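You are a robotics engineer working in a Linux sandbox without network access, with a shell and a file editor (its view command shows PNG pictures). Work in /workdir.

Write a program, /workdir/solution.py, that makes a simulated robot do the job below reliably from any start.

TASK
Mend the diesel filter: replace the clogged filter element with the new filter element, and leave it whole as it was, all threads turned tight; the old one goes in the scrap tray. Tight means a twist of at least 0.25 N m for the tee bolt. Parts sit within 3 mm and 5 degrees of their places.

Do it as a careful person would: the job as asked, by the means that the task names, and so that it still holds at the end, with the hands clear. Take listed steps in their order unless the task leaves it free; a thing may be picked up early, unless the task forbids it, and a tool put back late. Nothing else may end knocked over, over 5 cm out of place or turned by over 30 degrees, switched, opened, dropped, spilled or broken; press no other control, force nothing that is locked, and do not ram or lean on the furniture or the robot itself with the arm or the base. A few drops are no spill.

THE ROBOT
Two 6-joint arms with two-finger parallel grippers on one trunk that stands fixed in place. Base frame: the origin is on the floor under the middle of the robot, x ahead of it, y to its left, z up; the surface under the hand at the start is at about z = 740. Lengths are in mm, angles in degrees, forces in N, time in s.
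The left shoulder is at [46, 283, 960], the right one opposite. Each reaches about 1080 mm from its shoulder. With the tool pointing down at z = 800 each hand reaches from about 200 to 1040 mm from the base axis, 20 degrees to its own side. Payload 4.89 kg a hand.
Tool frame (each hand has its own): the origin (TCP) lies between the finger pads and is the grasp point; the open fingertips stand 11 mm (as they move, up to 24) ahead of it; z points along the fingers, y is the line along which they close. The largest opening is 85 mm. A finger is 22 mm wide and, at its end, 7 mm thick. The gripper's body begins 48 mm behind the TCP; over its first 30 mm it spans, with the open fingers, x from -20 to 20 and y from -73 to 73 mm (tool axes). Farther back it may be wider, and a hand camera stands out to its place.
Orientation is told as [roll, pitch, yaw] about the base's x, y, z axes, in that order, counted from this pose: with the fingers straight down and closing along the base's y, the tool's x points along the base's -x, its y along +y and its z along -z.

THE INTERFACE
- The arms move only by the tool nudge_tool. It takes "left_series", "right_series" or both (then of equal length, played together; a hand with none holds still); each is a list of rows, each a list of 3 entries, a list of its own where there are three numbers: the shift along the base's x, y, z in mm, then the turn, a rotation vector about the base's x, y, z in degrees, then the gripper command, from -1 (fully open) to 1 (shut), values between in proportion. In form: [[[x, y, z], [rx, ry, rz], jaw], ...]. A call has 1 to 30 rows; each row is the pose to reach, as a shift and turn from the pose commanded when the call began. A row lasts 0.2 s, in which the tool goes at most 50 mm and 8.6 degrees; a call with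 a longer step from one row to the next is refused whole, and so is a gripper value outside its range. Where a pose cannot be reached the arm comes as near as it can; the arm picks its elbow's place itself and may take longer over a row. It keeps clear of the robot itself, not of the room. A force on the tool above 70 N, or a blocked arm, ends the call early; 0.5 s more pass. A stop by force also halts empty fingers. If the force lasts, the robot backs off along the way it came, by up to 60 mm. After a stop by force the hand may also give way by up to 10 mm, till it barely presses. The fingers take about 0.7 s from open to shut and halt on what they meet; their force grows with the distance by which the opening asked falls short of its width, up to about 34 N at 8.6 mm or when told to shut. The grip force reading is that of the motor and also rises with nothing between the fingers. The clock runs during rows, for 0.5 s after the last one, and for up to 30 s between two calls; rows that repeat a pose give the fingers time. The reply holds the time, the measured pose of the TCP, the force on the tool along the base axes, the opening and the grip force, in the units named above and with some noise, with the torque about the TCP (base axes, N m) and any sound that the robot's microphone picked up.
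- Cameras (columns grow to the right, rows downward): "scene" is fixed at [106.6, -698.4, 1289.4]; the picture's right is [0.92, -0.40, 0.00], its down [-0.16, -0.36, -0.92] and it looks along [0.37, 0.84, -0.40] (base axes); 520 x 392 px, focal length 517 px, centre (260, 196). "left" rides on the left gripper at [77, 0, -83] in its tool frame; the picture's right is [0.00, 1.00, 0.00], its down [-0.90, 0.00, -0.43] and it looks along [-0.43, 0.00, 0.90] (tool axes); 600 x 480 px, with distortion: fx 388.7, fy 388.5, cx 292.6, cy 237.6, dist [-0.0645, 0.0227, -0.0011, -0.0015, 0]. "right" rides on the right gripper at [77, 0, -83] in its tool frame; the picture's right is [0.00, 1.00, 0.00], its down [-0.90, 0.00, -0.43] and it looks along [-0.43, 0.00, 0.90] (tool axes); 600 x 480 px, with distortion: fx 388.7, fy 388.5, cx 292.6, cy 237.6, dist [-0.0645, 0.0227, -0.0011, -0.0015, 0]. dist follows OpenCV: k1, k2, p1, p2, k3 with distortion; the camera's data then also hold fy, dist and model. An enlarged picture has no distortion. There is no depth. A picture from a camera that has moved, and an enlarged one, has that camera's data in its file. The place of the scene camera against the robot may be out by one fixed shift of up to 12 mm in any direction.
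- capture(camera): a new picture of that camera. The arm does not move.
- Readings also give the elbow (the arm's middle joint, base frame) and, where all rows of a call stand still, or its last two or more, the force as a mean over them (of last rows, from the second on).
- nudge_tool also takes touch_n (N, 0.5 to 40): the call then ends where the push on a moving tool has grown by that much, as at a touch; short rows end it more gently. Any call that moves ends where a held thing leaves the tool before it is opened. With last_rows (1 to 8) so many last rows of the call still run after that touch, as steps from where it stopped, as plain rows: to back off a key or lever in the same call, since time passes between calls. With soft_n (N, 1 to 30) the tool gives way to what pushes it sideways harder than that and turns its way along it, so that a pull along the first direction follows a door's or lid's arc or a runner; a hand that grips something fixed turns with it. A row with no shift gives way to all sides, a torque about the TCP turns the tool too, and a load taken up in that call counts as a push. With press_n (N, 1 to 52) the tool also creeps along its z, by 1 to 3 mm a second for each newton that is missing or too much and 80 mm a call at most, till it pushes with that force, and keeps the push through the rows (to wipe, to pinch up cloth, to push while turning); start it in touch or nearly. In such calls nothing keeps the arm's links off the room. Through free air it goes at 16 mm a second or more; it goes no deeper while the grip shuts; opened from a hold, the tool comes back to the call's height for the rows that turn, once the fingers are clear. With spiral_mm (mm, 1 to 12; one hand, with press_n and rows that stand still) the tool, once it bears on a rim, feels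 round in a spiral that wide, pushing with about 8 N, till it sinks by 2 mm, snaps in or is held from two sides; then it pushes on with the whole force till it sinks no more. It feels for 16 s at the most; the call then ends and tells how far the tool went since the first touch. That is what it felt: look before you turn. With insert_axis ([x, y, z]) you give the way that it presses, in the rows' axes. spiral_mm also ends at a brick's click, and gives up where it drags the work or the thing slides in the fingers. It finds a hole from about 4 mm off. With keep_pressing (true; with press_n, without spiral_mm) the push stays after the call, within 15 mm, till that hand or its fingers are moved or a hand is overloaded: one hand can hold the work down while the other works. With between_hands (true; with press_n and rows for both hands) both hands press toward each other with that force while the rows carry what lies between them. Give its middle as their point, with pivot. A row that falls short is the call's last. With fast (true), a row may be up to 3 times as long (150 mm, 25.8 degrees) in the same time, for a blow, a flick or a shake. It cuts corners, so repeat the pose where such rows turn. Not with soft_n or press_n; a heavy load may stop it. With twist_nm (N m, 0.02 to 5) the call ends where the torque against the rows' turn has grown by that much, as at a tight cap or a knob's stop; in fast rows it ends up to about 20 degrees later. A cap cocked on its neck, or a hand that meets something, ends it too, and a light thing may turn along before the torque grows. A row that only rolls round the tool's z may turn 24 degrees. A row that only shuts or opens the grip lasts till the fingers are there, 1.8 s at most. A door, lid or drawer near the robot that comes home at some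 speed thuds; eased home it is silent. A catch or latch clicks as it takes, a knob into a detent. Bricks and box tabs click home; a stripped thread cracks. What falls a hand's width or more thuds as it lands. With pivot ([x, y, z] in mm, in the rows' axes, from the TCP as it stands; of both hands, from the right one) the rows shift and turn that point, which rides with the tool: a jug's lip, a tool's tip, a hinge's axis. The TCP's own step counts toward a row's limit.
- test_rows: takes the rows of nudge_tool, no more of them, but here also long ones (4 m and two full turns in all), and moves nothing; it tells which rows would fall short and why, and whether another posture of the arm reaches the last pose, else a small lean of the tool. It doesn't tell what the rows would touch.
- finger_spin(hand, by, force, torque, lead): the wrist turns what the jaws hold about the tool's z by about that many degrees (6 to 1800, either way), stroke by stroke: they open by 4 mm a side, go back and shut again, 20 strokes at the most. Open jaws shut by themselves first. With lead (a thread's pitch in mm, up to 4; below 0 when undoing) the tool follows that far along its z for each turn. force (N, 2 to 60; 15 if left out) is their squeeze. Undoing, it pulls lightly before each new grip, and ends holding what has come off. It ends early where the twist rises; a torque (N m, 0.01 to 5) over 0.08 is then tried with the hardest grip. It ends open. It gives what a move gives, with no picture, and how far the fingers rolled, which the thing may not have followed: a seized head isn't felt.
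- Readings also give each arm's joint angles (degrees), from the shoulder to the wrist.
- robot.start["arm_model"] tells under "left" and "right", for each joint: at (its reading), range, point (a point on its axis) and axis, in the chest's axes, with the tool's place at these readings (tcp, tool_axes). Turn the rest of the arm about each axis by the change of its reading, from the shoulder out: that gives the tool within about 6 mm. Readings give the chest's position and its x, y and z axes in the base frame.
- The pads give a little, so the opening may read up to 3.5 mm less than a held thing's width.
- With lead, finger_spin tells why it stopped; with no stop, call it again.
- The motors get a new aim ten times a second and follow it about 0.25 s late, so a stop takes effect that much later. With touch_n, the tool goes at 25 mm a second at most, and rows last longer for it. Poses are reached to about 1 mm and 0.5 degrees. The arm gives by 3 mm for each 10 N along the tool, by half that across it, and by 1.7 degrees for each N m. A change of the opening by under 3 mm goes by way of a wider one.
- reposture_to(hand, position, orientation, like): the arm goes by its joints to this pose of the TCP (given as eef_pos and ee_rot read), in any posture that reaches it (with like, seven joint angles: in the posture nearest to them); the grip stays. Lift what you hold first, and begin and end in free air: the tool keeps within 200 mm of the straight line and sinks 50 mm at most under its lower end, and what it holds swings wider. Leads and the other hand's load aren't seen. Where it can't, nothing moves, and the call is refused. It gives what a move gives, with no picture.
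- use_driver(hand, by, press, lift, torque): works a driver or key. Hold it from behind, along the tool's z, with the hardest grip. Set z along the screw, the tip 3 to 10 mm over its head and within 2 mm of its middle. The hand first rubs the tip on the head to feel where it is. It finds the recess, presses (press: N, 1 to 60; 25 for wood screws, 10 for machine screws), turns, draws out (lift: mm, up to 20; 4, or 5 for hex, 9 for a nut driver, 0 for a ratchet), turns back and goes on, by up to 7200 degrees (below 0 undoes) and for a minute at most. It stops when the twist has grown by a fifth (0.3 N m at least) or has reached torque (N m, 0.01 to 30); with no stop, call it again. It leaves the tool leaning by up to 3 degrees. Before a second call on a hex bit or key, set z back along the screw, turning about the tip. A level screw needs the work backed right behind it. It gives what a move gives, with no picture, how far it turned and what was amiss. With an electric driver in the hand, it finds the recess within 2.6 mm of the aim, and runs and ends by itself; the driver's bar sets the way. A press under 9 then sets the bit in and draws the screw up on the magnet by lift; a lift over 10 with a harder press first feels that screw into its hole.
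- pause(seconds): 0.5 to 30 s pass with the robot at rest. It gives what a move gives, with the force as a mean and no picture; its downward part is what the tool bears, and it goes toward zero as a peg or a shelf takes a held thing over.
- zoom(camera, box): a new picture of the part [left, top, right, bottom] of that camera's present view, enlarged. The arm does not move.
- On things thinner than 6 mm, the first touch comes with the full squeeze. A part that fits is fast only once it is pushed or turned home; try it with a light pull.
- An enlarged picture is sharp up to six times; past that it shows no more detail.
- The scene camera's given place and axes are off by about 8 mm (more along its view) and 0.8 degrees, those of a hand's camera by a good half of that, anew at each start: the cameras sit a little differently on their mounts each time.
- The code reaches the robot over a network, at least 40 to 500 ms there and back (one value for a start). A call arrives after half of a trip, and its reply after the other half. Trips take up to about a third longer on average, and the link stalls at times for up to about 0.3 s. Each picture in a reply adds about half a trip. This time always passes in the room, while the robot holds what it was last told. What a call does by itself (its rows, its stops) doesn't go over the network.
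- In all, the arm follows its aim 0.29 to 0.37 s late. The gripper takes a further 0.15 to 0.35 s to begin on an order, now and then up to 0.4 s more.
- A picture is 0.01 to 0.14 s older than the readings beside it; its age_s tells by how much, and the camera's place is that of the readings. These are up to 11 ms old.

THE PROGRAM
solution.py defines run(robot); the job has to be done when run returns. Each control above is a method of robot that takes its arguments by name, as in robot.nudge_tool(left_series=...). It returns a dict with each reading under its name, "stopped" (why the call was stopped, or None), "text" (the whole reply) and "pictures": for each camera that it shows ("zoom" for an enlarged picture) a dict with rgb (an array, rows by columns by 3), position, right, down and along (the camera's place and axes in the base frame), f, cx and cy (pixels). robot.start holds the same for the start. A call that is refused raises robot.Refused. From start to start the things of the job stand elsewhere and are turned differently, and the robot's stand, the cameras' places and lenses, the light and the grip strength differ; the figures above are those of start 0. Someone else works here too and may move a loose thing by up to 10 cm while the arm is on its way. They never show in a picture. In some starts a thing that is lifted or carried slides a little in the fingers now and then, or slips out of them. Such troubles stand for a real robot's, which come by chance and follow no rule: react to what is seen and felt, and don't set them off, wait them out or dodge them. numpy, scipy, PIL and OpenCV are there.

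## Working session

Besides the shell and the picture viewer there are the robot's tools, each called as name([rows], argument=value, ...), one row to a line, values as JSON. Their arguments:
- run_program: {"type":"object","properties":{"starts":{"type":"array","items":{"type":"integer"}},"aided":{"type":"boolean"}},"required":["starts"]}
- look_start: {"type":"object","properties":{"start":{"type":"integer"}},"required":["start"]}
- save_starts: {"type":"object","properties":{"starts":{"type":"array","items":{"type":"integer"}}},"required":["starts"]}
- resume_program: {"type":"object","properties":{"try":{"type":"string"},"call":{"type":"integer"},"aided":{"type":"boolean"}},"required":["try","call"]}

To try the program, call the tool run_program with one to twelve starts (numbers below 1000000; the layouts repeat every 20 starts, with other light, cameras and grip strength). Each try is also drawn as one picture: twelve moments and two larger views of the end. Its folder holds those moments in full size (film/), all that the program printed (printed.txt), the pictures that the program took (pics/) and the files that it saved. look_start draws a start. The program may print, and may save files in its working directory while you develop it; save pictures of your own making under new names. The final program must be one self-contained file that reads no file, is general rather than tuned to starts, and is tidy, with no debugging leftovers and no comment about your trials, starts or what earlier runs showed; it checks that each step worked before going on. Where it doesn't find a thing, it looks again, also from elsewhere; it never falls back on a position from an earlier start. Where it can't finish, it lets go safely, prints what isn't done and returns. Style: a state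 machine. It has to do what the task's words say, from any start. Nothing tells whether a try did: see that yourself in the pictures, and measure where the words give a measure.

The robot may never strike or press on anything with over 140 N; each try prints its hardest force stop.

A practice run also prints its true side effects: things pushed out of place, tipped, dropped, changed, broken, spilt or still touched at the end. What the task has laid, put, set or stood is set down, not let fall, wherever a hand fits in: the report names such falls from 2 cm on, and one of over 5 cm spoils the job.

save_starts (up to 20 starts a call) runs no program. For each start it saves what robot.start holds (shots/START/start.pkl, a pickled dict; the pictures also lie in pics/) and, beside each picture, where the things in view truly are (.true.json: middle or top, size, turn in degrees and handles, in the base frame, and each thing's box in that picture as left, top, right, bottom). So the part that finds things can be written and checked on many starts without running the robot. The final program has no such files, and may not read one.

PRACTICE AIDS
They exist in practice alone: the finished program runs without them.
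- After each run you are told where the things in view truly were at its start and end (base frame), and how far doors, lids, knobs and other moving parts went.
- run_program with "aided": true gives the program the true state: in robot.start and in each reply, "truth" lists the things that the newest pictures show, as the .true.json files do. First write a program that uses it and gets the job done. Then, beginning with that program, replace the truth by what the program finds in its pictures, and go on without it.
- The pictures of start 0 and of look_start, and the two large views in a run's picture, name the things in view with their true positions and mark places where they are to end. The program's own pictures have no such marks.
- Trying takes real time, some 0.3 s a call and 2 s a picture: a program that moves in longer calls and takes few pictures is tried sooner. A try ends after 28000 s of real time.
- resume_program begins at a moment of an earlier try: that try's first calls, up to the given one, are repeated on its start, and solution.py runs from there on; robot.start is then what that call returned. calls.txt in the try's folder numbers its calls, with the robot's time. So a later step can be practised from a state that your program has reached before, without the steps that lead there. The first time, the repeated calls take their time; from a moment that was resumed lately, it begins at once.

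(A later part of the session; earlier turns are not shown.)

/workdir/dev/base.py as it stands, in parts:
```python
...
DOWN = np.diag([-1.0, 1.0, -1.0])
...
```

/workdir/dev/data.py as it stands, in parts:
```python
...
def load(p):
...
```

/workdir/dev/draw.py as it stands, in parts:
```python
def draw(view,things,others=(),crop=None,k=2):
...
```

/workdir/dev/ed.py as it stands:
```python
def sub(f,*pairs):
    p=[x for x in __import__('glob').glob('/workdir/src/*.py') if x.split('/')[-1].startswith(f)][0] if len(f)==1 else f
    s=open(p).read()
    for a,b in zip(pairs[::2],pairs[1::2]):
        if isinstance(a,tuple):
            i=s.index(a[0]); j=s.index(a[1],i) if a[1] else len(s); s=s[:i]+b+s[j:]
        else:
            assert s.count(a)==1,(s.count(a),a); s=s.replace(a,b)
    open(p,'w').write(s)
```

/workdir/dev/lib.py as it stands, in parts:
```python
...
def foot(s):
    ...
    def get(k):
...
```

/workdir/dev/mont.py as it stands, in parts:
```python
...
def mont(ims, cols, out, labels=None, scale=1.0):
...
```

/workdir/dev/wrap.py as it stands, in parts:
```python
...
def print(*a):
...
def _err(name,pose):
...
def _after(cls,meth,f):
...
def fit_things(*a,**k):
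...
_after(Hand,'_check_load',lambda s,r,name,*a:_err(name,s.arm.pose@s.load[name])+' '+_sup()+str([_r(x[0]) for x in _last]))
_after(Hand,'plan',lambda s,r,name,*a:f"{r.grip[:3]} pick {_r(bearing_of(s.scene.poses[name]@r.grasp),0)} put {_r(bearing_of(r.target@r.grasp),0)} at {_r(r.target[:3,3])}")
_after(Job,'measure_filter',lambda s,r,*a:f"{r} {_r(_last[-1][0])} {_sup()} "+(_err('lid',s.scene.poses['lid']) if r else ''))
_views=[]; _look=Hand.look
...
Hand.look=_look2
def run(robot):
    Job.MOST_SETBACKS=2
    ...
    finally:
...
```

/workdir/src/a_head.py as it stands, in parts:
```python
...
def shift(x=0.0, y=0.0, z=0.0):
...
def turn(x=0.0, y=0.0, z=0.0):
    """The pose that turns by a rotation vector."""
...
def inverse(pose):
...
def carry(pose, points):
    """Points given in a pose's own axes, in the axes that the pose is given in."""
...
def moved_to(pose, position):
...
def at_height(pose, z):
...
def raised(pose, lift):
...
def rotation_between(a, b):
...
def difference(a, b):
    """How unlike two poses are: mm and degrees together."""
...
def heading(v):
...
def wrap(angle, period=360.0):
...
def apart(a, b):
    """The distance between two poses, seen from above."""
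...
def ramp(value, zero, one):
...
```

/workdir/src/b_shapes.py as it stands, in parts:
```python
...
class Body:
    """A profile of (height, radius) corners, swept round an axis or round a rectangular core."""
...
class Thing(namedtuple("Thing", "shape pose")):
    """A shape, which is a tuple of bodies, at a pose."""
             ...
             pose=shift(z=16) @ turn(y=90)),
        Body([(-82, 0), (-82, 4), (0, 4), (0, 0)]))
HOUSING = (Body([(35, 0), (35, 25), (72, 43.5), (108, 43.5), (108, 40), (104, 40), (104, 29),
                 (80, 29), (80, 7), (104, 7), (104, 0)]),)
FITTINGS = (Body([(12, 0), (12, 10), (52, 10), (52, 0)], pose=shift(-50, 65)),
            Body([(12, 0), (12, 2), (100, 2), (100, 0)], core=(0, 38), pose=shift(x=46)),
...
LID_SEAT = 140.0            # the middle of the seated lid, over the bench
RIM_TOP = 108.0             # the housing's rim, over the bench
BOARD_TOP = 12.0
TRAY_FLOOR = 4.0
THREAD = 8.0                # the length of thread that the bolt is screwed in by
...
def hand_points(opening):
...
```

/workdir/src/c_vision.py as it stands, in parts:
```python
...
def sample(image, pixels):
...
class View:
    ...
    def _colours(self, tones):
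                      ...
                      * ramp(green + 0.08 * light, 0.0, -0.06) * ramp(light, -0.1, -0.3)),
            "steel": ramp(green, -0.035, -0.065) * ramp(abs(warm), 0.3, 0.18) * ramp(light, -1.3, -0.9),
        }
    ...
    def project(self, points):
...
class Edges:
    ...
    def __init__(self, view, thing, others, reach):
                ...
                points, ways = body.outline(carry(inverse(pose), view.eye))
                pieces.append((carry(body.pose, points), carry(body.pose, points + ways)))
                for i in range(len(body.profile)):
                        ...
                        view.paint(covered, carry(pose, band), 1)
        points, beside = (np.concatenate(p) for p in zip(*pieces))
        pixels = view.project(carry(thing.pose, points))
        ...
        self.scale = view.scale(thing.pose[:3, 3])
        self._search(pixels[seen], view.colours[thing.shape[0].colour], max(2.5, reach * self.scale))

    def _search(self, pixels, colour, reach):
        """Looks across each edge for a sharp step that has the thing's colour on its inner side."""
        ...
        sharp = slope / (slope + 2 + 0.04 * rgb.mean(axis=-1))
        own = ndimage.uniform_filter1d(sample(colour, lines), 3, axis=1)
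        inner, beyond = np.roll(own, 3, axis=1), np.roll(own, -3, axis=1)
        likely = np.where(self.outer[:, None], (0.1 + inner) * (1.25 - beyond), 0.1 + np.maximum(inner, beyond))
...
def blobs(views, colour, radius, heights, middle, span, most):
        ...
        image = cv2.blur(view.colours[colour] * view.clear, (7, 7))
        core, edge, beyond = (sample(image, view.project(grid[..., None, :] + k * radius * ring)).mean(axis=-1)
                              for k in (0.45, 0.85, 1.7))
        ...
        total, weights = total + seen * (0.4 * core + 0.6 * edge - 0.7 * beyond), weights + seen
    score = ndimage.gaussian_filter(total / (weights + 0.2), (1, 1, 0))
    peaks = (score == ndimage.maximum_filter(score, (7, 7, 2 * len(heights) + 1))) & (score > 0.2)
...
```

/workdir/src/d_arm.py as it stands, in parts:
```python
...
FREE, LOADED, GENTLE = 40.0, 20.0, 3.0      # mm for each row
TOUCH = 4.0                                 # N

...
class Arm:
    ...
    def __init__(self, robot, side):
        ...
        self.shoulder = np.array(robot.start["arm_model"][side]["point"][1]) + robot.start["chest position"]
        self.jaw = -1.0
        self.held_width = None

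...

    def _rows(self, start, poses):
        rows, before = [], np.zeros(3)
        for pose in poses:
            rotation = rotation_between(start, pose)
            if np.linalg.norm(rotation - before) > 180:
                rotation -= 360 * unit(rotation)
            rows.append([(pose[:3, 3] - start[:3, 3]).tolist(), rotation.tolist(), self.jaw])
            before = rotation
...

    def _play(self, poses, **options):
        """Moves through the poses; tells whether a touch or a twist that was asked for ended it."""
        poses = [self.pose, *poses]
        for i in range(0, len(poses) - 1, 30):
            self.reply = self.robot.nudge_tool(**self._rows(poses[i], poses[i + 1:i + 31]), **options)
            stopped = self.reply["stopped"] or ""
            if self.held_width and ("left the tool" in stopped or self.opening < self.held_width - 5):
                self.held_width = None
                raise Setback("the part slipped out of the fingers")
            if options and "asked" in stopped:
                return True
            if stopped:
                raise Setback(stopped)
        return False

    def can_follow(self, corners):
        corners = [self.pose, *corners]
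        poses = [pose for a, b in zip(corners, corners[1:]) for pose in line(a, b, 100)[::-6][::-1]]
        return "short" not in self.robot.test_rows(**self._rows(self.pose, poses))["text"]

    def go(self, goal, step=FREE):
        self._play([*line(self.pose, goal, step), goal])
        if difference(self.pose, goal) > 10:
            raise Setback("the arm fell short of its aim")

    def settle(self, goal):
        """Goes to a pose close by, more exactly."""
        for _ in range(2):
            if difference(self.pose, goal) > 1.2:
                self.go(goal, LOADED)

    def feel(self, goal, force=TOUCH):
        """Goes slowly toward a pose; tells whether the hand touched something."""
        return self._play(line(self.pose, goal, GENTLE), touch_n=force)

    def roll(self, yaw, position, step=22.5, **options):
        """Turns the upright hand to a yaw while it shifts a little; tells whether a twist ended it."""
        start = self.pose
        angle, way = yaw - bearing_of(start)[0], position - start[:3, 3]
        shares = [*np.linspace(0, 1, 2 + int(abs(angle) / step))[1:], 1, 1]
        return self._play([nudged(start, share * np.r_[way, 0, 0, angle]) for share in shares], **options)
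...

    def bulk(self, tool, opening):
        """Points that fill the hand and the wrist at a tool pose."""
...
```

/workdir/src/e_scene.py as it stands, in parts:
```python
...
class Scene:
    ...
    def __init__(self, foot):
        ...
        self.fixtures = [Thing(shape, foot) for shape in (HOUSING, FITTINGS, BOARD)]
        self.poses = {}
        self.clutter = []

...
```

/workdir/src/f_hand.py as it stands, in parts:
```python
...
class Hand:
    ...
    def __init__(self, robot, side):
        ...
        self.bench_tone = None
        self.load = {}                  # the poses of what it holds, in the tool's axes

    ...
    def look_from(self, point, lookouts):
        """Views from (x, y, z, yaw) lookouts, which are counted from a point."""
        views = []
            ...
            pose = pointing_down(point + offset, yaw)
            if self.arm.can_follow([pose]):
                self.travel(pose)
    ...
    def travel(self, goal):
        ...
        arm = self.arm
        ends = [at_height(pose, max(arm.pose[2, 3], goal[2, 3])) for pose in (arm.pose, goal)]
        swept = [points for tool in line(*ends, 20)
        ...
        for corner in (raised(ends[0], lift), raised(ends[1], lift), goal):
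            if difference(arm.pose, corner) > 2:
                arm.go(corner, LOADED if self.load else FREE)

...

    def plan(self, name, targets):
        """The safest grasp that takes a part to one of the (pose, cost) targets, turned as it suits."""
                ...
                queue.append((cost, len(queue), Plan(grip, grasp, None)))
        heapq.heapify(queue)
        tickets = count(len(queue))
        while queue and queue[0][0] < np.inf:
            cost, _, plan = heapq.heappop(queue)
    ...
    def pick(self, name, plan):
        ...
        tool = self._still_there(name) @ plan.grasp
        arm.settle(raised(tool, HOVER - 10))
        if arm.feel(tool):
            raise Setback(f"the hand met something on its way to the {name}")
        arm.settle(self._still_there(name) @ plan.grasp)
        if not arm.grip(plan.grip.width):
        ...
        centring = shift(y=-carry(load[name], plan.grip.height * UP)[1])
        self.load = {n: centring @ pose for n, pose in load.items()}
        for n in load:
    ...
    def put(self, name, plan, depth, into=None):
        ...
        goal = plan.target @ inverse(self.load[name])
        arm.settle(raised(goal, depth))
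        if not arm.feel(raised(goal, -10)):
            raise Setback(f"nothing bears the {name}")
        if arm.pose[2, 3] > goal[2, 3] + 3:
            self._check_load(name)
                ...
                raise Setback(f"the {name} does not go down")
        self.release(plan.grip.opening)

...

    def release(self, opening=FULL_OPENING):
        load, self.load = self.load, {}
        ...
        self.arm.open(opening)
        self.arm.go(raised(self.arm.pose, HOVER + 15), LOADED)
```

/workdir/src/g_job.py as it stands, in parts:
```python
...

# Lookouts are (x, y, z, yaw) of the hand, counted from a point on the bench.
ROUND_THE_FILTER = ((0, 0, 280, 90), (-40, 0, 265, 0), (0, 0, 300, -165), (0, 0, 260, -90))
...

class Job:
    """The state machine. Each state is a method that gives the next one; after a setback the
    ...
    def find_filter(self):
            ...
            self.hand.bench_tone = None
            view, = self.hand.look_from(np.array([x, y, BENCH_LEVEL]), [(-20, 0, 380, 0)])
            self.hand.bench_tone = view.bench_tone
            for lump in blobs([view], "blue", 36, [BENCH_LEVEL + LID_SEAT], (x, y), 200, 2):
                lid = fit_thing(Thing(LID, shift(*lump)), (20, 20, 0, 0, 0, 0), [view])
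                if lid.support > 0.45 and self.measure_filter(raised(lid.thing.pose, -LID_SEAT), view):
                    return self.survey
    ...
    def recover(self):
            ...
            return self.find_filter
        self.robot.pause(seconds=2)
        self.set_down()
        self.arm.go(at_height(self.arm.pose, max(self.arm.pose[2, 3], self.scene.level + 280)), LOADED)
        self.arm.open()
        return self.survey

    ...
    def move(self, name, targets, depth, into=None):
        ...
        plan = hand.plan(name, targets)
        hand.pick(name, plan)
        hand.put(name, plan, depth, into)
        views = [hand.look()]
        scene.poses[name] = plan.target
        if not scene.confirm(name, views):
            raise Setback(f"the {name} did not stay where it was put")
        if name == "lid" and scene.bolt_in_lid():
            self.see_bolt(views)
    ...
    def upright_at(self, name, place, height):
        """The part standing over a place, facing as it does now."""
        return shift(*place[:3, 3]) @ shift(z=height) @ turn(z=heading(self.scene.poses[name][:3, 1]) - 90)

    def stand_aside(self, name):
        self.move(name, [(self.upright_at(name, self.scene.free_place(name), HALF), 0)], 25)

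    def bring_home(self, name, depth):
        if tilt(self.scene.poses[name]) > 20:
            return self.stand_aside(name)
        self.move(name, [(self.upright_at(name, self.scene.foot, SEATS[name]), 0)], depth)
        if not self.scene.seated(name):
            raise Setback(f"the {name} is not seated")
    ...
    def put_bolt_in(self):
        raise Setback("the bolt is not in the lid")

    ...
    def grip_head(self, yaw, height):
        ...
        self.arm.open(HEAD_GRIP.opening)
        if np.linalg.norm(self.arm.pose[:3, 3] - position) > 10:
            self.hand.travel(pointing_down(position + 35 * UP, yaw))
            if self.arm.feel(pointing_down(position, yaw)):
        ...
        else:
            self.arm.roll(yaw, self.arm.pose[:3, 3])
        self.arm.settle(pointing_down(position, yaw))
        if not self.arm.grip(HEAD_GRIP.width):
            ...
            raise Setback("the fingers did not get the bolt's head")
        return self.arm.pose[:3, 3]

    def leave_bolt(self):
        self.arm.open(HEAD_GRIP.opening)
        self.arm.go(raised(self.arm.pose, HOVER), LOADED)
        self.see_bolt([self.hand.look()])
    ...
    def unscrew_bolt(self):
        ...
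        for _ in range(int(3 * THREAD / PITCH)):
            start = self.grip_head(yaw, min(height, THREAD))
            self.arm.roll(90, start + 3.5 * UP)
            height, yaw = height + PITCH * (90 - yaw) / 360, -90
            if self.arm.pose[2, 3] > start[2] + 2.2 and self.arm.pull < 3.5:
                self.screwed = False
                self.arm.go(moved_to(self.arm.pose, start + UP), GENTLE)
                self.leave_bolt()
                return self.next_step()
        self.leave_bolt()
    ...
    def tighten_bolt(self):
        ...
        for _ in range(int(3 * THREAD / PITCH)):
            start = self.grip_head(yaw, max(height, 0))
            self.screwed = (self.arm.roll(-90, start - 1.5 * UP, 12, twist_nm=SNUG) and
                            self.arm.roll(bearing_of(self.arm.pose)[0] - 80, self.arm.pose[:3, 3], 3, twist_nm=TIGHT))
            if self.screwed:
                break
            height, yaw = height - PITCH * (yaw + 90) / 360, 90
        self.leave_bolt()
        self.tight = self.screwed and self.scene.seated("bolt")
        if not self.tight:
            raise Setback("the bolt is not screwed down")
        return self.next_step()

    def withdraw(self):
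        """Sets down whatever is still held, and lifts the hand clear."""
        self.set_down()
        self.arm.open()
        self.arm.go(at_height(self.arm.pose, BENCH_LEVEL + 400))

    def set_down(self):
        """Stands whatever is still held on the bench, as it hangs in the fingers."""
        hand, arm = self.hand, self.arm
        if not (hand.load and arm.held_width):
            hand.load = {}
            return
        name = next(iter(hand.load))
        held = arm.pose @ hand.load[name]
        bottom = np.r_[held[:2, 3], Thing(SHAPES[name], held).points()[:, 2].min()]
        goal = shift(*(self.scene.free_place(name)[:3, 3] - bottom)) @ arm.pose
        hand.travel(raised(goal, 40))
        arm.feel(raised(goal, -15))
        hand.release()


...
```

View /workdir/view/a.png

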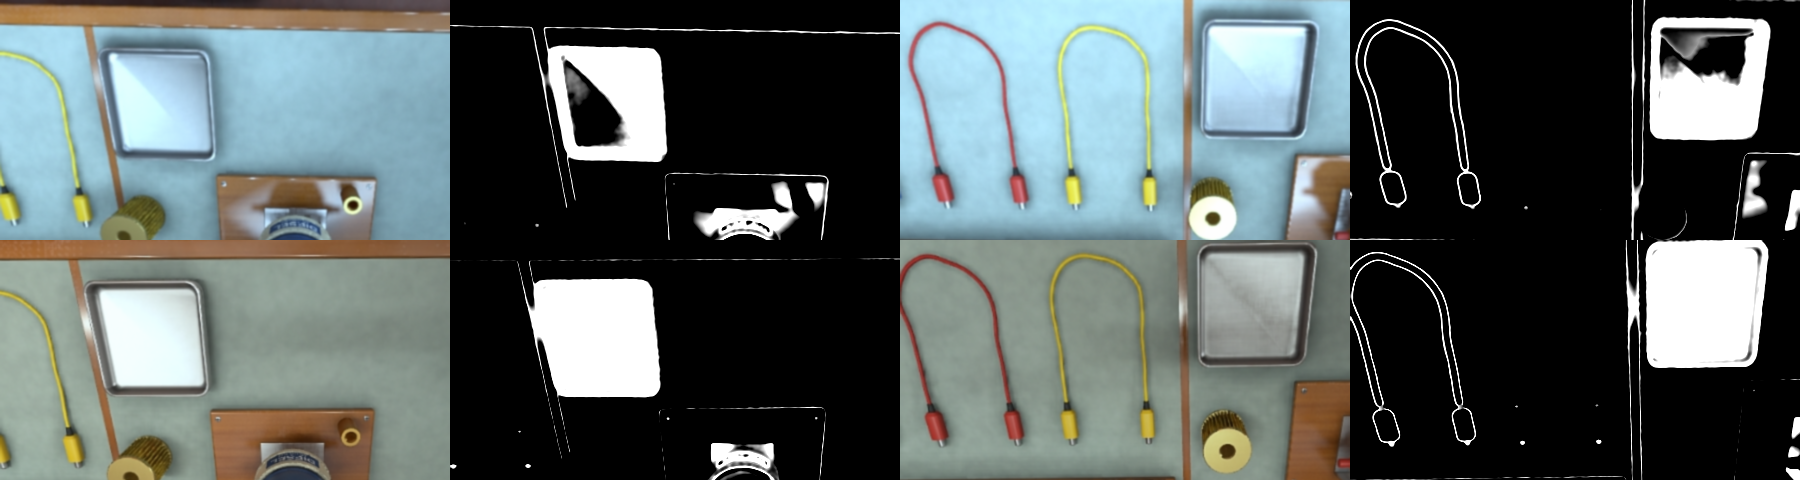

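```bash
cd /workdir && python - <<'E'
exec(open('dev/ed.py').read())
sub('b','''Body([(-82, 0), (-82, 4), (0, 4), (0, 0)]))''','''Body([(-82, 0), (-82, 3), (-81, 4), (0, 4), (0, 0)], "steel"))''',
"FITTINGS = (Body([(12, 0), (12, 10), (52, 10), (52, 0)], pose=shift(-50, 65)),","SOCKET = shift(-50, 65, 12)\nFITTINGS = (Body([(0, 0), (0, 10), (40, 10), (40, 0)], pose=SOCKET),",
"RIM_TOP = 108.0             # the housing's rim, over the bench\nBOARD_TOP = 12.0\n","")
sub('c','''            "steel": ramp(green, -0.035, -0.065) * ramp(abs(warm), 0.3, 0.18) * ramp(light, -1.3, -0.9),''',
'''            "steel": (np.maximum(ramp(green, -0.035, -0.065), ramp(self.rgb.max(axis=-1), 245, 253) * ramp(light, 0.05, 0.15))
                      * ramp(abs(warm), 0.3, 0.18) * ramp(light, -1.3, -0.9)),''',
"pieces.append((carry(body.pose, points), carry(body.pose, points + ways)))","pieces.append((carry(body.pose, points), carry(body.pose, points + ways), [body.colour] * len(points)))",
"points, beside = (","points, beside, colours = (",
"view.colours[thing.shape[0].colour], max(","colours[seen], max(",
"def _search(self, pixels, colour, reach)","def _search(self, pixels, colours, reach)",
"        own = ndimage.uniform_filter1d(sample(colour, lines), 3, axis=1)\n",'''        own = np.zeros_like(slope)
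        for colour in set(colours):
            own[colours == colour] = sample(self.view.colours[colour], lines[colours == colour])
        own = ndimage.uniform_filter1d(own, 3, axis=1)
''',
("        core, edge, beyond = ","    score = ndimage"),'''        rings = [view.project(grid[..., None, :] + k * radius * ring) for k in (0.45, 0.85, 1.7)]
        core, edge, beyond = (sample(image, pixels).mean(axis=-1) for pixels in rings)
        on_bench = sample(view.colours["bench"], rings[2]).mean(axis=-1)
        seen = sample(view.clear, view.project(grid))
        total += seen * (0.4 * core + 0.6 * edge - 0.7 * beyond) * (1 + 0.5 * on_bench)
        weights += seen
''')
sub('d',"TOUCH = 4.0                                 # N","TOUCH, PRESS = 4.0, 12.0                    # N",
"        self.jaw = -1.0\n","        self.aim = self.pose            # the pose last commanded\n        self.jaw = -1.0\n",
("    def _play(","    def bulk("),'''    def _play(self, poses, **options):
        """Moves through the poses. Gives the reason if one of the options ended that early."""
        for i in range(0, len(poses), 30):
            self.reply = self.robot.nudge_tool(**self._rows(poses[i:i + 30]), **options)
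            stopped = self.reply["stopped"] or ""
            self.aim = self.pose if stopped else poses[:i + 30][-1]
            if self.held_width and ("left the tool" in stopped or self.opening < self.held_width - 5):
                self.held_width = None
                raise Setback("the part slipped out of the fingers")
            if stopped and options:
                return stopped
            if stopped or difference(self.pose, self.aim) > 12:
                self.aim = self.pose
                raise Setback(stopped or "the arm fell short of its aim")
        return ""

    def can_follow(self, corners):
        corners = [self.aim, *corners]
        poses = [pose for a, b in zip(corners, corners[1:]) for pose in line(a, b, 100)[::-6][::-1]]
        return "short" not in self.robot.test_rows(**self._rows(poses))["text"]

    def go(self, goal, step=FREE):
        if difference(self.aim, goal) > 0.8:
            self._play([*line(self.aim, goal, step), goal])
            miss = np.r_[self.pose[:3, 3] - goal[:3, 3], rotation_between(goal, self.pose)]
            self.aim = nudged(goal, 0.2 * miss)

    def feel(self, goal):
        """Goes slowly toward a pose; tells whether the hand touched something."""
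        return bool(self._play(line(self.aim, goal, GENTLE), touch_n=TOUCH))

    def press_home(self, reach):
        """Feels round for the way down from where the held part bears, and pushes it there."""
        self._play([self.aim] * 2, press_n=PRESS, spiral_mm=reach, insert_axis=[0, 0, -1])

    def roll(self, yaw, lift, step=22.5, **options):
        """Turns the upright hand to a yaw while it rises a little; tells whether a twist ended it."""
        angle = yaw - bearing_of(self.aim)[0]
        shares = [*np.linspace(0, 1, 2 + int(abs(angle) / step))[1:], 1, 1]
        poses = [raised(self.aim @ turn(z=-share * angle), share * lift) for share in shares]
        return "torque" in self._play(poses, **options)

    def wait(self, seconds):
        self.reply = self.robot.pause(seconds=seconds)

    def open(self, opening=FULL_OPENING):
        self.held_width = None
        jaw = 1 - 2 * opening / FULL_OPENING
        if jaw != self.jaw:
            self.jaw = jaw
            self._play([self.aim])

    def holds(self, width):
        """Whether the shut fingers have something of that width between them."""
        if self.jaw == 1 and width - 4.5 < self.opening < width + 4:
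            self.held_width = self.opening
        return self.held_width is not None

    def grip(self, width):
        self.jaw = 1.0
        self._play([self.aim] * 2)
        return self.holds(width)

''',
"def _rows(self, start, poses):","def _rows(self, poses):","rotation_between(start, pose)","rotation_between(self.aim, pose)","pose[:3, 3] - start[:3, 3]","pose[:3, 3] - self.aim[:3, 3]")
sub('f',('''        """Views from''',"            if self.arm.can_follow([pose])"),'''        """Views from the lookouts round a point that are in reach."""
        views = []
        for x, y, z, yaw, lean in lookouts:
            pose = pointing_down(point + (x, y, z), yaw, (0, lean))
''',
"max(arm.pose[2, 3], goal[2, 3])) for pose in (arm.pose, goal)","max(arm.aim[2, 3], goal[2, 3])) for pose in (arm.aim, goal)",
'''            if difference(arm.pose, corner) > 2:
                arm.go(corner''','''            arm.go(corner''',
("    def plan(","        heapq.heapify"),'''    def pose_of(self, name):
        return self.arm.aim @ self.load[name] if name in self.load else self.scene.poses[name]

    def _grasps(self, name):
        """Each way to grasp a part, with its cost."""
        if name in self.load:
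            yield 0.0, Plan(self.grip, inverse(self.load[name]), None)
            return
        pose, carried = self.scene.poses[name], self.scene.with_riders(name)
        for grip in GRIPS[name]:
            for spin, lean in product(grip.spins, grip.leans):
                grasp = shift(z=grip.height) @ turn(z=spin) @ turn(y=lean) @ DOWN
                cost = grip.cost + self._cost(pose @ grasp, grip.opening, carried)
                for rider in carried[1:] if cost < np.inf else ():
                    fingers = carry(pose @ grasp, hand_points(grip.width))
                    gap = Thing(SHAPES[rider], self.scene.poses[rider]).distance(fingers).min()
                    cost += 1 / gap if gap > 2 else np.inf
                yield cost, Plan(grip, grasp, None)

    def plan(self, name, targets):
        """The safest grasp that takes a part to one of the (pose, cost) targets, turned as it suits."""
        pose, carried = self.pose_of(name), self.scene.with_riders(name)
        tickets = count()
        queue = [(cost, next(tickets), plan) for cost, plan in self._grasps(name)]
''',"        tickets = count(len(queue))\n","",
"arm.settle(raised(tool, HOVER - 10))","arm.go(raised(tool, HOVER - 10))","arm.settle(self._still_there","arm.go(self._still_there","arm.settle(raised(goal, depth))","arm.go(raised(goal, depth))",
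"        self.load = {n: centring","        self.grip, self.load = plan.grip, {n: centring",
"        self.load = {}                  #","        self.grip = None\n        self.load = {}                  #",
("        if arm.pose[2, 3] > goal[2, 3] + 3:","        self.release(plan"),'''        if any(apart(plan.target, seat) < 1 for seat in (self.scene.foot, self.scene.socket)):
            for _ in range(2):
                if arm.pose[2, 3] > goal[2, 3] + 1.5:
                    arm.press_home(7 if name == "bolt" else 4)
        if arm.pose[2, 3] > goal[2, 3] + 3:
            self._check_load(name)
            if (arm.pose @ self.load[name])[2, 3] > plan.target[2, 3] + 3.5:
                raise Setback(f"the {name} does not go down")
''',
"    def release(",'''    def take_stock(self):
        """Notes what is still held. Fingers that lose the lid may shut on the head of its bolt."""
        if self.arm.held_width:
            return
        bolt = self.load.get("bolt")
        self.load = {}
        if bolt is not None and self.arm.holds(HEAD_GRIP.width):
            self.grip, self.load = HEAD_GRIP, {"bolt": moved_to(bolt, HEAD_GRIP.height * UP)}
            self._check_load("bolt")

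    def release(''',"self.arm.go(raised(self.arm.pose, HOVER + 15)","self.arm.go(raised(self.arm.aim, HOVER + 15)")
sub('e',"        self.poses = {}\n","        self.socket = raised(foot @ SOCKET, SHANK)\n        self.poses = {}\n")
sub('g',("# Lookouts are","class Job"),'''# Lookouts are (x, y, z, yaw, lean about y) of the hand, counted from a point on the bench.
OVER_THE_FILTER = ((-20, 0, 380, 0, 0),)
ROUND_THE_FILTER = ((0, 0, 280, 90, 0), (20, 0, 285, 0, 25), (-60, 0, 255, 0, -20), (0, 0, 265, -90, 0),
                    (0, 0, 300, -165, 0))
OVER_THE_BENCH = ((-110, 220, 390, 0, 0), (-140, 0, 390, 0, 0), (-120, -220, 390, 0, 0))
FARTHER_OUT = ((-110, -420, 400, 0, 0), (60, -150, 400, -120, 0), (60, 150, 400, -160, 0), (-110, 430, 400, 0, 0))
CLOSE_BY = ((0, 0, 230, 60, 0), (0, 0, 230, -60, 0))


''',"[(-20, 0, 380, 0)])","OVER_THE_FILTER)","(20, 20, 0, 0, 0, 0), [view])","(20, 20, 6, 0, 0, 0), [view])","raised(lid.thing.pose, -LID_SEAT)","at_height(lid.thing.pose, BENCH_LEVEL)",
("        self.robot.pause(seconds=2)","        self.arm.open()\n        return self.survey"),'''        self.arm.wait(2)
        self.hand.take_stock()
        if self.hand.load:
            self.stand_aside(next(iter(self.hand.load)))
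        elif self.arm.opening > 5:
            self.arm.open(min(self.arm.opening + 40, FULL_OPENING))
        self.arm.go(at_height(self.arm.aim, max(self.arm.aim[2, 3], self.scene.level + 280)), LOADED)
''',
"        hand.pick(name, plan)\n","        if name not in hand.load:\n            hand.pick(name, plan)\n",
'''        if not scene.confirm(name, views):
            raise Setback(f"the {name} did not''','''        if name != "bolt" and not scene.confirm(name, views):
            raise Setback(f"the {name} did not''',
'if name == "lid" and scene.bolt_in_lid():','if name in ("lid", "bolt") and scene.bolt_in_lid():',
"heading(self.scene.poses[name][:3, 1])","heading(self.hand.pose_of(name)[:3, 1])",
("    def stand_aside","    def bring_home"),'''    def stand_aside(self, name):
        """Stands a part on a free place; the bolt goes into the socket on the board."""
        if name == "bolt":
            self.move(name, [(self.upright_at(name, self.scene.socket, 0), 0)], 50)
        else:
            self.move(name, [(self.upright_at(name, self.scene.free_place(name), HALF), 0)], 25)

''',
'''        raise Setback("the bolt is not in the lid")''','''        self.move("bolt", [(self.upright_at("bolt", self.scene.seat("bolt"), THREAD), 0)], SHANK)
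        return self.next_step()''',
("        if np.linalg.norm(self.arm.pose[:3, 3] - position) > 10","            self.hand.travel(pointing_down(position + 35"),"        if np.linalg.norm(self.arm.aim[:3, 3] - position) > 10:\n",
'''            self.arm.roll(yaw, self.arm.pose[:3, 3])
        self.arm.settle(pointing_down(position, yaw))''','''            self.arm.roll(yaw, position[2] - self.arm.aim[2, 3])
            self.arm.go(pointing_down(position, yaw))''',
"        return self.arm.pose[:3, 3]\n","",
"raised(self.arm.pose, HOVER), LOADED","raised(self.arm.aim, HOVER), LOADED",
("            start = self.grip_head(yaw, min","                self.leave_bolt()"),'''            self.grip_head(yaw, min(height, THREAD))
            start = self.arm.pose[2, 3]
            self.arm.roll(90, 4)
            height, yaw = height + PITCH * (90 - yaw) / 360, -90
            if self.arm.pose[2, 3] > start + 2.6 and self.arm.pull < 3:
                self.screwed = False
                self.arm.go(raised(self.arm.aim, -3))
''',
("            start = self.grip_head(yaw, max","def run(robot)"),'''            self.grip_head(yaw, max(height, 0))
            if (self.arm.roll(-90, -1.5, 12, twist_nm=SNUG) and
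                    self.arm.roll(bearing_of(self.arm.aim)[0] - 80, 0, 3, twist_nm=TIGHT)):
                self.screwed = True
                self.leave_bolt()
                return self.inspect
            end = bearing_of(self.arm.aim)[0]
            height, yaw = height - PITCH * (yaw - end) / 360, 40 + wrap(end - 40, 180)
        self.leave_bolt()
        raise Setback("the bolt does not get tight")

    def inspect(self):
        """Sees from three sides that the twist has come from a bolt that is down on a seated lid."""
        scene = self.scene
        views = self.hand.look_from(scene.foot[:3, 3], ROUND_THE_FILTER[2:])
        lid = fit_thing(Thing(LID, scene.seat("lid")), (3, 3, 3, 3, 3, 0), views, scene.things(["lid"]), (5,) + FINE)
        scene.poses["lid"] = lid.thing.pose
        self.see_bolt(views)
        self.tight = lid.support > SURE and scene.seated("lid") and scene.seated("bolt")
        if not self.tight:
            raise Setback("lid and bolt do not sit as they did")
        return self.survey

    def withdraw(self):
        """Lowers whatever is still held onto what is under it, lets go and lifts the hand clear."""
        if self.hand.load and self.arm.held_width:
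            self.arm.feel(at_height(self.arm.aim, BENCH_LEVEL))
        self.arm.open()
        self.arm.go(at_height(self.arm.aim, BENCH_LEVEL + 400))


''')
sub('dev/wrap.py',"_after(Job,'measure_filter'","_after(Job,'inspect',lambda s,r,*a:_err('lid',s.scene.poses['lid']))\n_after(Job,'measure_filter'","bearing_of(s.scene.poses[name]@r.grasp)","bearing_of(s.pose_of(name)@r.grasp)")
E
cat > dev/t_hb.py <<'E'
exec(open('dev/lib.py').read())
ims=[]; rng=np.random.default_rng(0)
for s in range(1,13):
    fixed=[Thing(HOUSING,foot(s)),Thing(FITTINGS,foot(s)),Thing(LID,raised(foot(s),140))]; out=[]
    for k,v in enumerate(views(s,'held bolt')):
        if k not in (1,2,4): continue
        c=np.array(v.true['bolt'][0]); g=shift(z=27)@DOWN
        x,(f,)=fit_things(lambda x:[Thing(BOLT,v.tool@shift(*x[:3])@turn(y=x[3])@g@turn(z=x[4]))],[5,.2,8,5,10],[v],fixed,(10,7,5)+FINE)
        e=(carry(f.thing.pose,(0,0,-29))-c)@v.tool[:3,:3]
        out.append(f"{x.round(0)} {e.round(1)} t{v.true['bolt'][2]} {f.support:.2f}")
        if k==4 and s in (1,2,5,6,8,12): ims.append(draw(v,[f.thing],fixed,None,2)[380:960,450:750])
    print(s,' | '.join(out))
mont(ims,6,'view/a.png')
E
python dev/t_hb.py
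```

```text
1 [-2. -0.  0. -0.  3.] [-1.3 -0.3  0.4] t1 0.91 | [-1. -0. -0. -0.  3.] [-0.5 -0.4  0.1] t0 0.77
2 [-0. -0.  1. -0.  2.] [-1.  -0.2  0.6] t0 0.98 | [-1.  0.  1. -0.  2.] [-0.7  0.5  0. ] t0 0.74 | [0. 0. 0. 0. 3.] [-0.  -0.2  0.4] t1 0.86
3 [-0. -0.  2. -0.  2.] [-0.9 -0.4  1.3] t0 0.97 | [-0.  0.  1. -0.  2.] [-1.3  0.3  0.6] t0 0.83
4 [-1. -0.  1. -0.  0.] [-0.8  0.1  1.4] t0 0.94 | [-1.  0.  1. -0.  0.] [-0.6  0.4  1.4] t0 0.81 | [ 1. -0.  0. -0.  0.] [-1.7 -0.3  1.4] t0 0.96
5 [-1. -0.  1.  0.  2.] [-0.9 -0.3  1. ] t1 0.88 | [-2. -0.  1.  0.  2.] [-1.3  0.4  0.7] t0 0.76 | [-4. -0.  2.  2.  9.] [-0.4 -0.5  0.5] t2 0.77
6 [-1. -0.  2.  0. 20.] [-1.   0.6 -0.2] t0 0.86 | [-0. -0.  2. -1. 20.] [-1.4  0.2  0.1] t0 0.77 | [-3.  0. -1.  3. 20.] [ 0.3  0.4 -0.4] t2 0.87
7 [-1. -0.  1.  0.  1.] [-0.5  0.5  0.3] t0 0.89 | [-1.  0.  0. -0.  0.] [-1.4 -0.1 -0.3] t0 0.78 | [ 5.  0.  0. -2.  0.] [0.2 0.7 0.7] t2 0.82
8 [-2. -0.  2. -3.  2.] [-4.6 -0.3  2.1] t0 0.81 | [-1.  0.  1. -1.  2.] [-1.   0.4  0.4] t1 0.73 | [ 6. -0.  1. -6.  2.] [-2.9 -0.3  0.4] t4 0.85
9 [-1.  0.  0.  0.  1.] [-0.6 -0.5  0.3] t0 0.81 | [-1. -0.  0.  0.  1.] [-0.7  0.4  0.4] t0 0.72 | [-1.  0.  0. -0.  2.] [-0.6 -0.5  0.5] t0 0.81
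10 [ 0. -0.  2.  0.  1.] [-1.1 -0.5  0.5] t0 0.98 | [-1. -0.  2. -0.  1.] [-1.6 -0.4  1.2] t0 0.77
11 [ 1. -0.  2. -0.  2.] [-0.3 -0.3  0.7] t0 0.84 | [ 0. -0.  0. -0.  2.] [-1.   0.2 -0.9] t0 0.69 | [ 0. -0. -0. -0.  2.] [-0.1 -0.7  0.3] t1 0.80
12 [-1. -0.  1. -0.  3.] [-0.1  0.   0.8] t0 0.89 | [-1. -0.  2. -0.  3.] [-1.5  0.2  0.4] t0 0.71 | [ 6.  0. -1. -3.  3.] [-0.5  0.   0.5] t3 0.69
```

View /workdir/view/a.png

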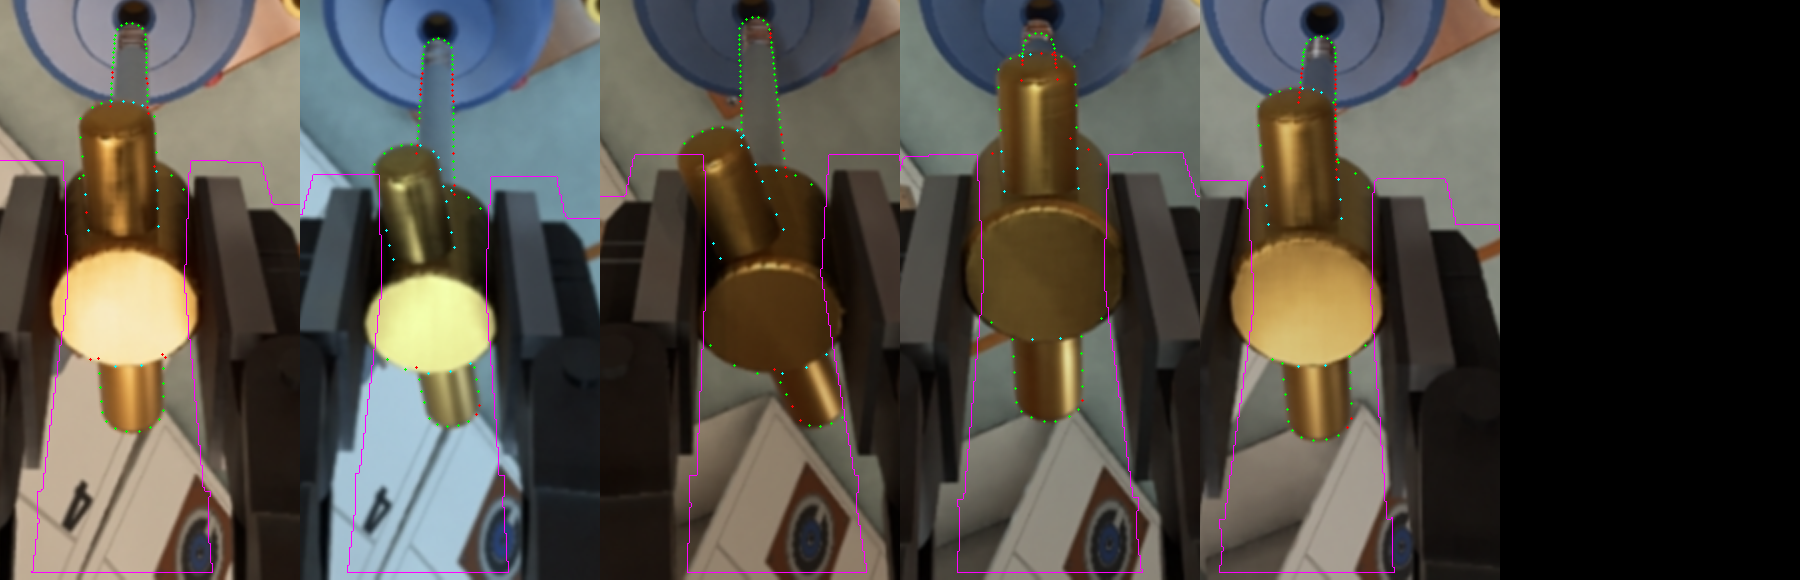

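```bash
cd /workdir && ls && ls src dev && wc -l src/* && cat dev/build.sh && cat dev/wrap.py && cat dev/ed.py
```

```text
dev
pics
runs
shots
solution.py
src
start0
view
dev:
base.py
build.sh
cam.py
clut.py
data.py
draw.py
ed.py
lib.py
mont.py
mounts.pkl
mounts2.pkl
probe.py
slides.py
t_a.py
t_cal.py
t_cal2.py
t_col.py
t_hand.py
t_hb.py
t_held.py
t_prof.py
t_see.py
t_start.py
t_tray.py
wrap.py

src:
a_head.py
b_shapes.py
c_vision.py
d_arm.py
e_scene.py
f_hand.py
g_job.py
  103 src/a_head.py
  152 src/b_shapes.py
  238 src/c_vision.py
  137 src/d_arm.py
  159 src/e_scene.py
  185 src/f_hand.py
  290 src/g_job.py
 1264 total
#!/bin/bash
# no argument: the final program; otherwise the named dev files are appended
cd /workdir; cat src/*.py "$@" > solution.py; python -m pyflakes solution.py 2>/dev/null; python -c "import solution" && wc -l solution.py


# ======== practice wrapper: logs calls, fits and (when aided) the truth; never part of the final program
import json as _json, time as _time, pickle as _pickle, builtins as _b, traceback as _tb
_KEYS={'tee bolt':'bolt','filter lid':'lid','new filter element':'new element','clogged filter element':'clogged element','scrap tray':'tray'}
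_T={}; _S={'n':0,'pics':0,'job':None}
def _log(*a):
    with open('log.txt','a') as f: _b.print(*a,file=f)
def print(*a):
    _log('##',*a)
    if 'setback' in a[0] or 'one:' in a[0]: _b.print(*a)
def _r(v,k=1): return np.round(np.asarray(v,float),k).tolist()
class _Robot:
    def __init__(s,r): s.r=r; s.start=r.start; s.Refused=r.Refused; s.truth(r.start)
    def truth(s,r):
        ch=[]
        for o in r.get('truth',()):
            if o['name'] in _KEYS and 'centre' in o:
                k=_KEYS[o['name']]; v=(o['centre'],o['yaw'],o['tilt'])
                if _T.get(k)!=v: ch.append(f"{k[:4]}{[int(x) for x in v[0]]}y{v[1]:.0f}t{v[2]}")
                _T[k]=v
        return ' '.join(ch)
    def __getattr__(s,name):
        def call(**kw):
            if name=='nudge_tool' and '_inject' in globals(): kw=_inject(s.r,kw) or kw
            r=getattr(s.r,name)(**kw); _S['n']+=1; t=s.truth(r)
            if name=='nudge_tool' and 'left_series' in kw:
                o={k:v for k,v in kw.items() if 'series' not in k}
                _log(_S['n'],r['time'],len(kw['left_series']),o or '',r['left_eef_pos'],r['left_ee_rot'],'F',r.get('left_mean force',r['left_ft_force']),'T',r['left_wrist_torque'][2],'o',r['left_opening'],(r['stopped'] or '')[28:60],r.get('heard',''),t)
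            elif name=='capture': _S['pics']+=1; _log(_S['n'],'picture',_S['pics'],t)
            else: _log(_S['n'],name,r['text'][:100] if name=='test_rows' else '',t)
            return r
        return call
def _err(name,pose):
    c=carry(pose,(0,0,-29 if name=='bolt' else 12 if name=='tray' else 0))
    return f"{name} {_r(c)} tilt {tilt(pose):.1f} yaw {heading(pose[:3,0]):.0f}"+(f" err {_r(c-_T[name][0])} true tilt {_T[name][2]}" if name in _T else '')
def _after(cls,meth,f):
    old=getattr(cls,meth)
    def new(self,*a,**k):
        t=_time.process_time(); r=old(self,*a,**k); _log('   ',meth,f(self,r,*a),f'({_time.process_time()-t:.1f}s)'); return r
    new.__name__=meth; setattr(cls,meth,new)
_ft=fit_things; _last=[]; _last9=[]
def fit_things(*a,**k):
    r=_ft(*a,**k); _last.append(r); del _last[:-2]; _last9.append(r); del _last9[:-9]; return r
_sup=lambda: ' '.join(f'{f.support:.2f}/{f.shown:.2f}' for r in _last for f in r[1])
_after(Scene,'confirm',lambda s,r,name,*a:(_err(name,s.poses[name]) if r else name+' NOT THERE')+' '+_sup())
_after(Scene,'search',lambda s,r,name,*a:(_err(name,r.thing.pose)+f' {r.support:.2f}/{r.shown:.2f}' if r else name+' NONE'))
_after(Scene,'see_bolt_in_lid',lambda s,r,*a:(_err('bolt',s.poses['bolt']) if r else 'NOT THERE')+f" {max(f.support for r in _last9 for f in r[1]):.2f}")
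_after(Hand,'_check_load',lambda s,r,name,*a:_err(name,s.arm.pose@s.load[name])+' '+_sup()+str([_r(x[0]) for x in _last]))
_after(Hand,'plan',lambda s,r,name,*a:f"{r.grip[:3]} pick {_r(bearing_of(s.pose_of(name)@r.grasp),0)} put {_r(bearing_of(r.target@r.grasp),0)} at {_r(r.target[:3,3])}")
_after(Job,'inspect',lambda s,r,*a:_err('lid',s.scene.poses['lid']))
_after(Job,'measure_filter',lambda s,r,*a:f"{r} {_r(_last[-1][0])} {_sup()} "+(_err('lid',s.scene.poses['lid']) if r else ''))
_views=[]; _look=Hand.look
def _look2(s):
    v=_look(s); _views.append(dict(n=_S['n'],pic=_S['pics'],tool=s.arm.pose,opening=s.arm.opening,true=dict(_T),poses=dict(s.scene.poses) if s.scene else {},load=dict(s.load))); return v
Hand.look=_look2
def run(robot):
    Job.MOST_SETBACKS=2
    job=_S['job']=Job(_Robot(robot))
    try: job.run()
    except Exception: _log(_tb.format_exc()); raise
    finally:
        _pickle.dump(dict(views=_views,mount=job.hand.mount,tone=job.hand.bench_tone,foot=job.scene and job.scene.foot,clutter=job.scene and job.scene.clutter and (job.scene.clutter[0].heights,job.scene.clutter[0].bare)),open('state.pkl','wb'))
def sub(f,*pairs):
    p=[x for x in __import__('glob').glob('/workdir/src/*.py') if x.split('/')[-1].startswith(f)][0] if len(f)==1 else f
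    s=open(p).read()
    for a,b in zip(pairs[::2],pairs[1::2]):
        if isinstance(a,tuple):
            i=s.index(a[0]); j=s.index(a[1],i) if a[1] else len(s); s=s[:i]+b+s[j:]
        else:
            assert s.count(a)==1,(s.count(a),a); s=s.replace(a,b)
    open(p,'w').write(s)
```

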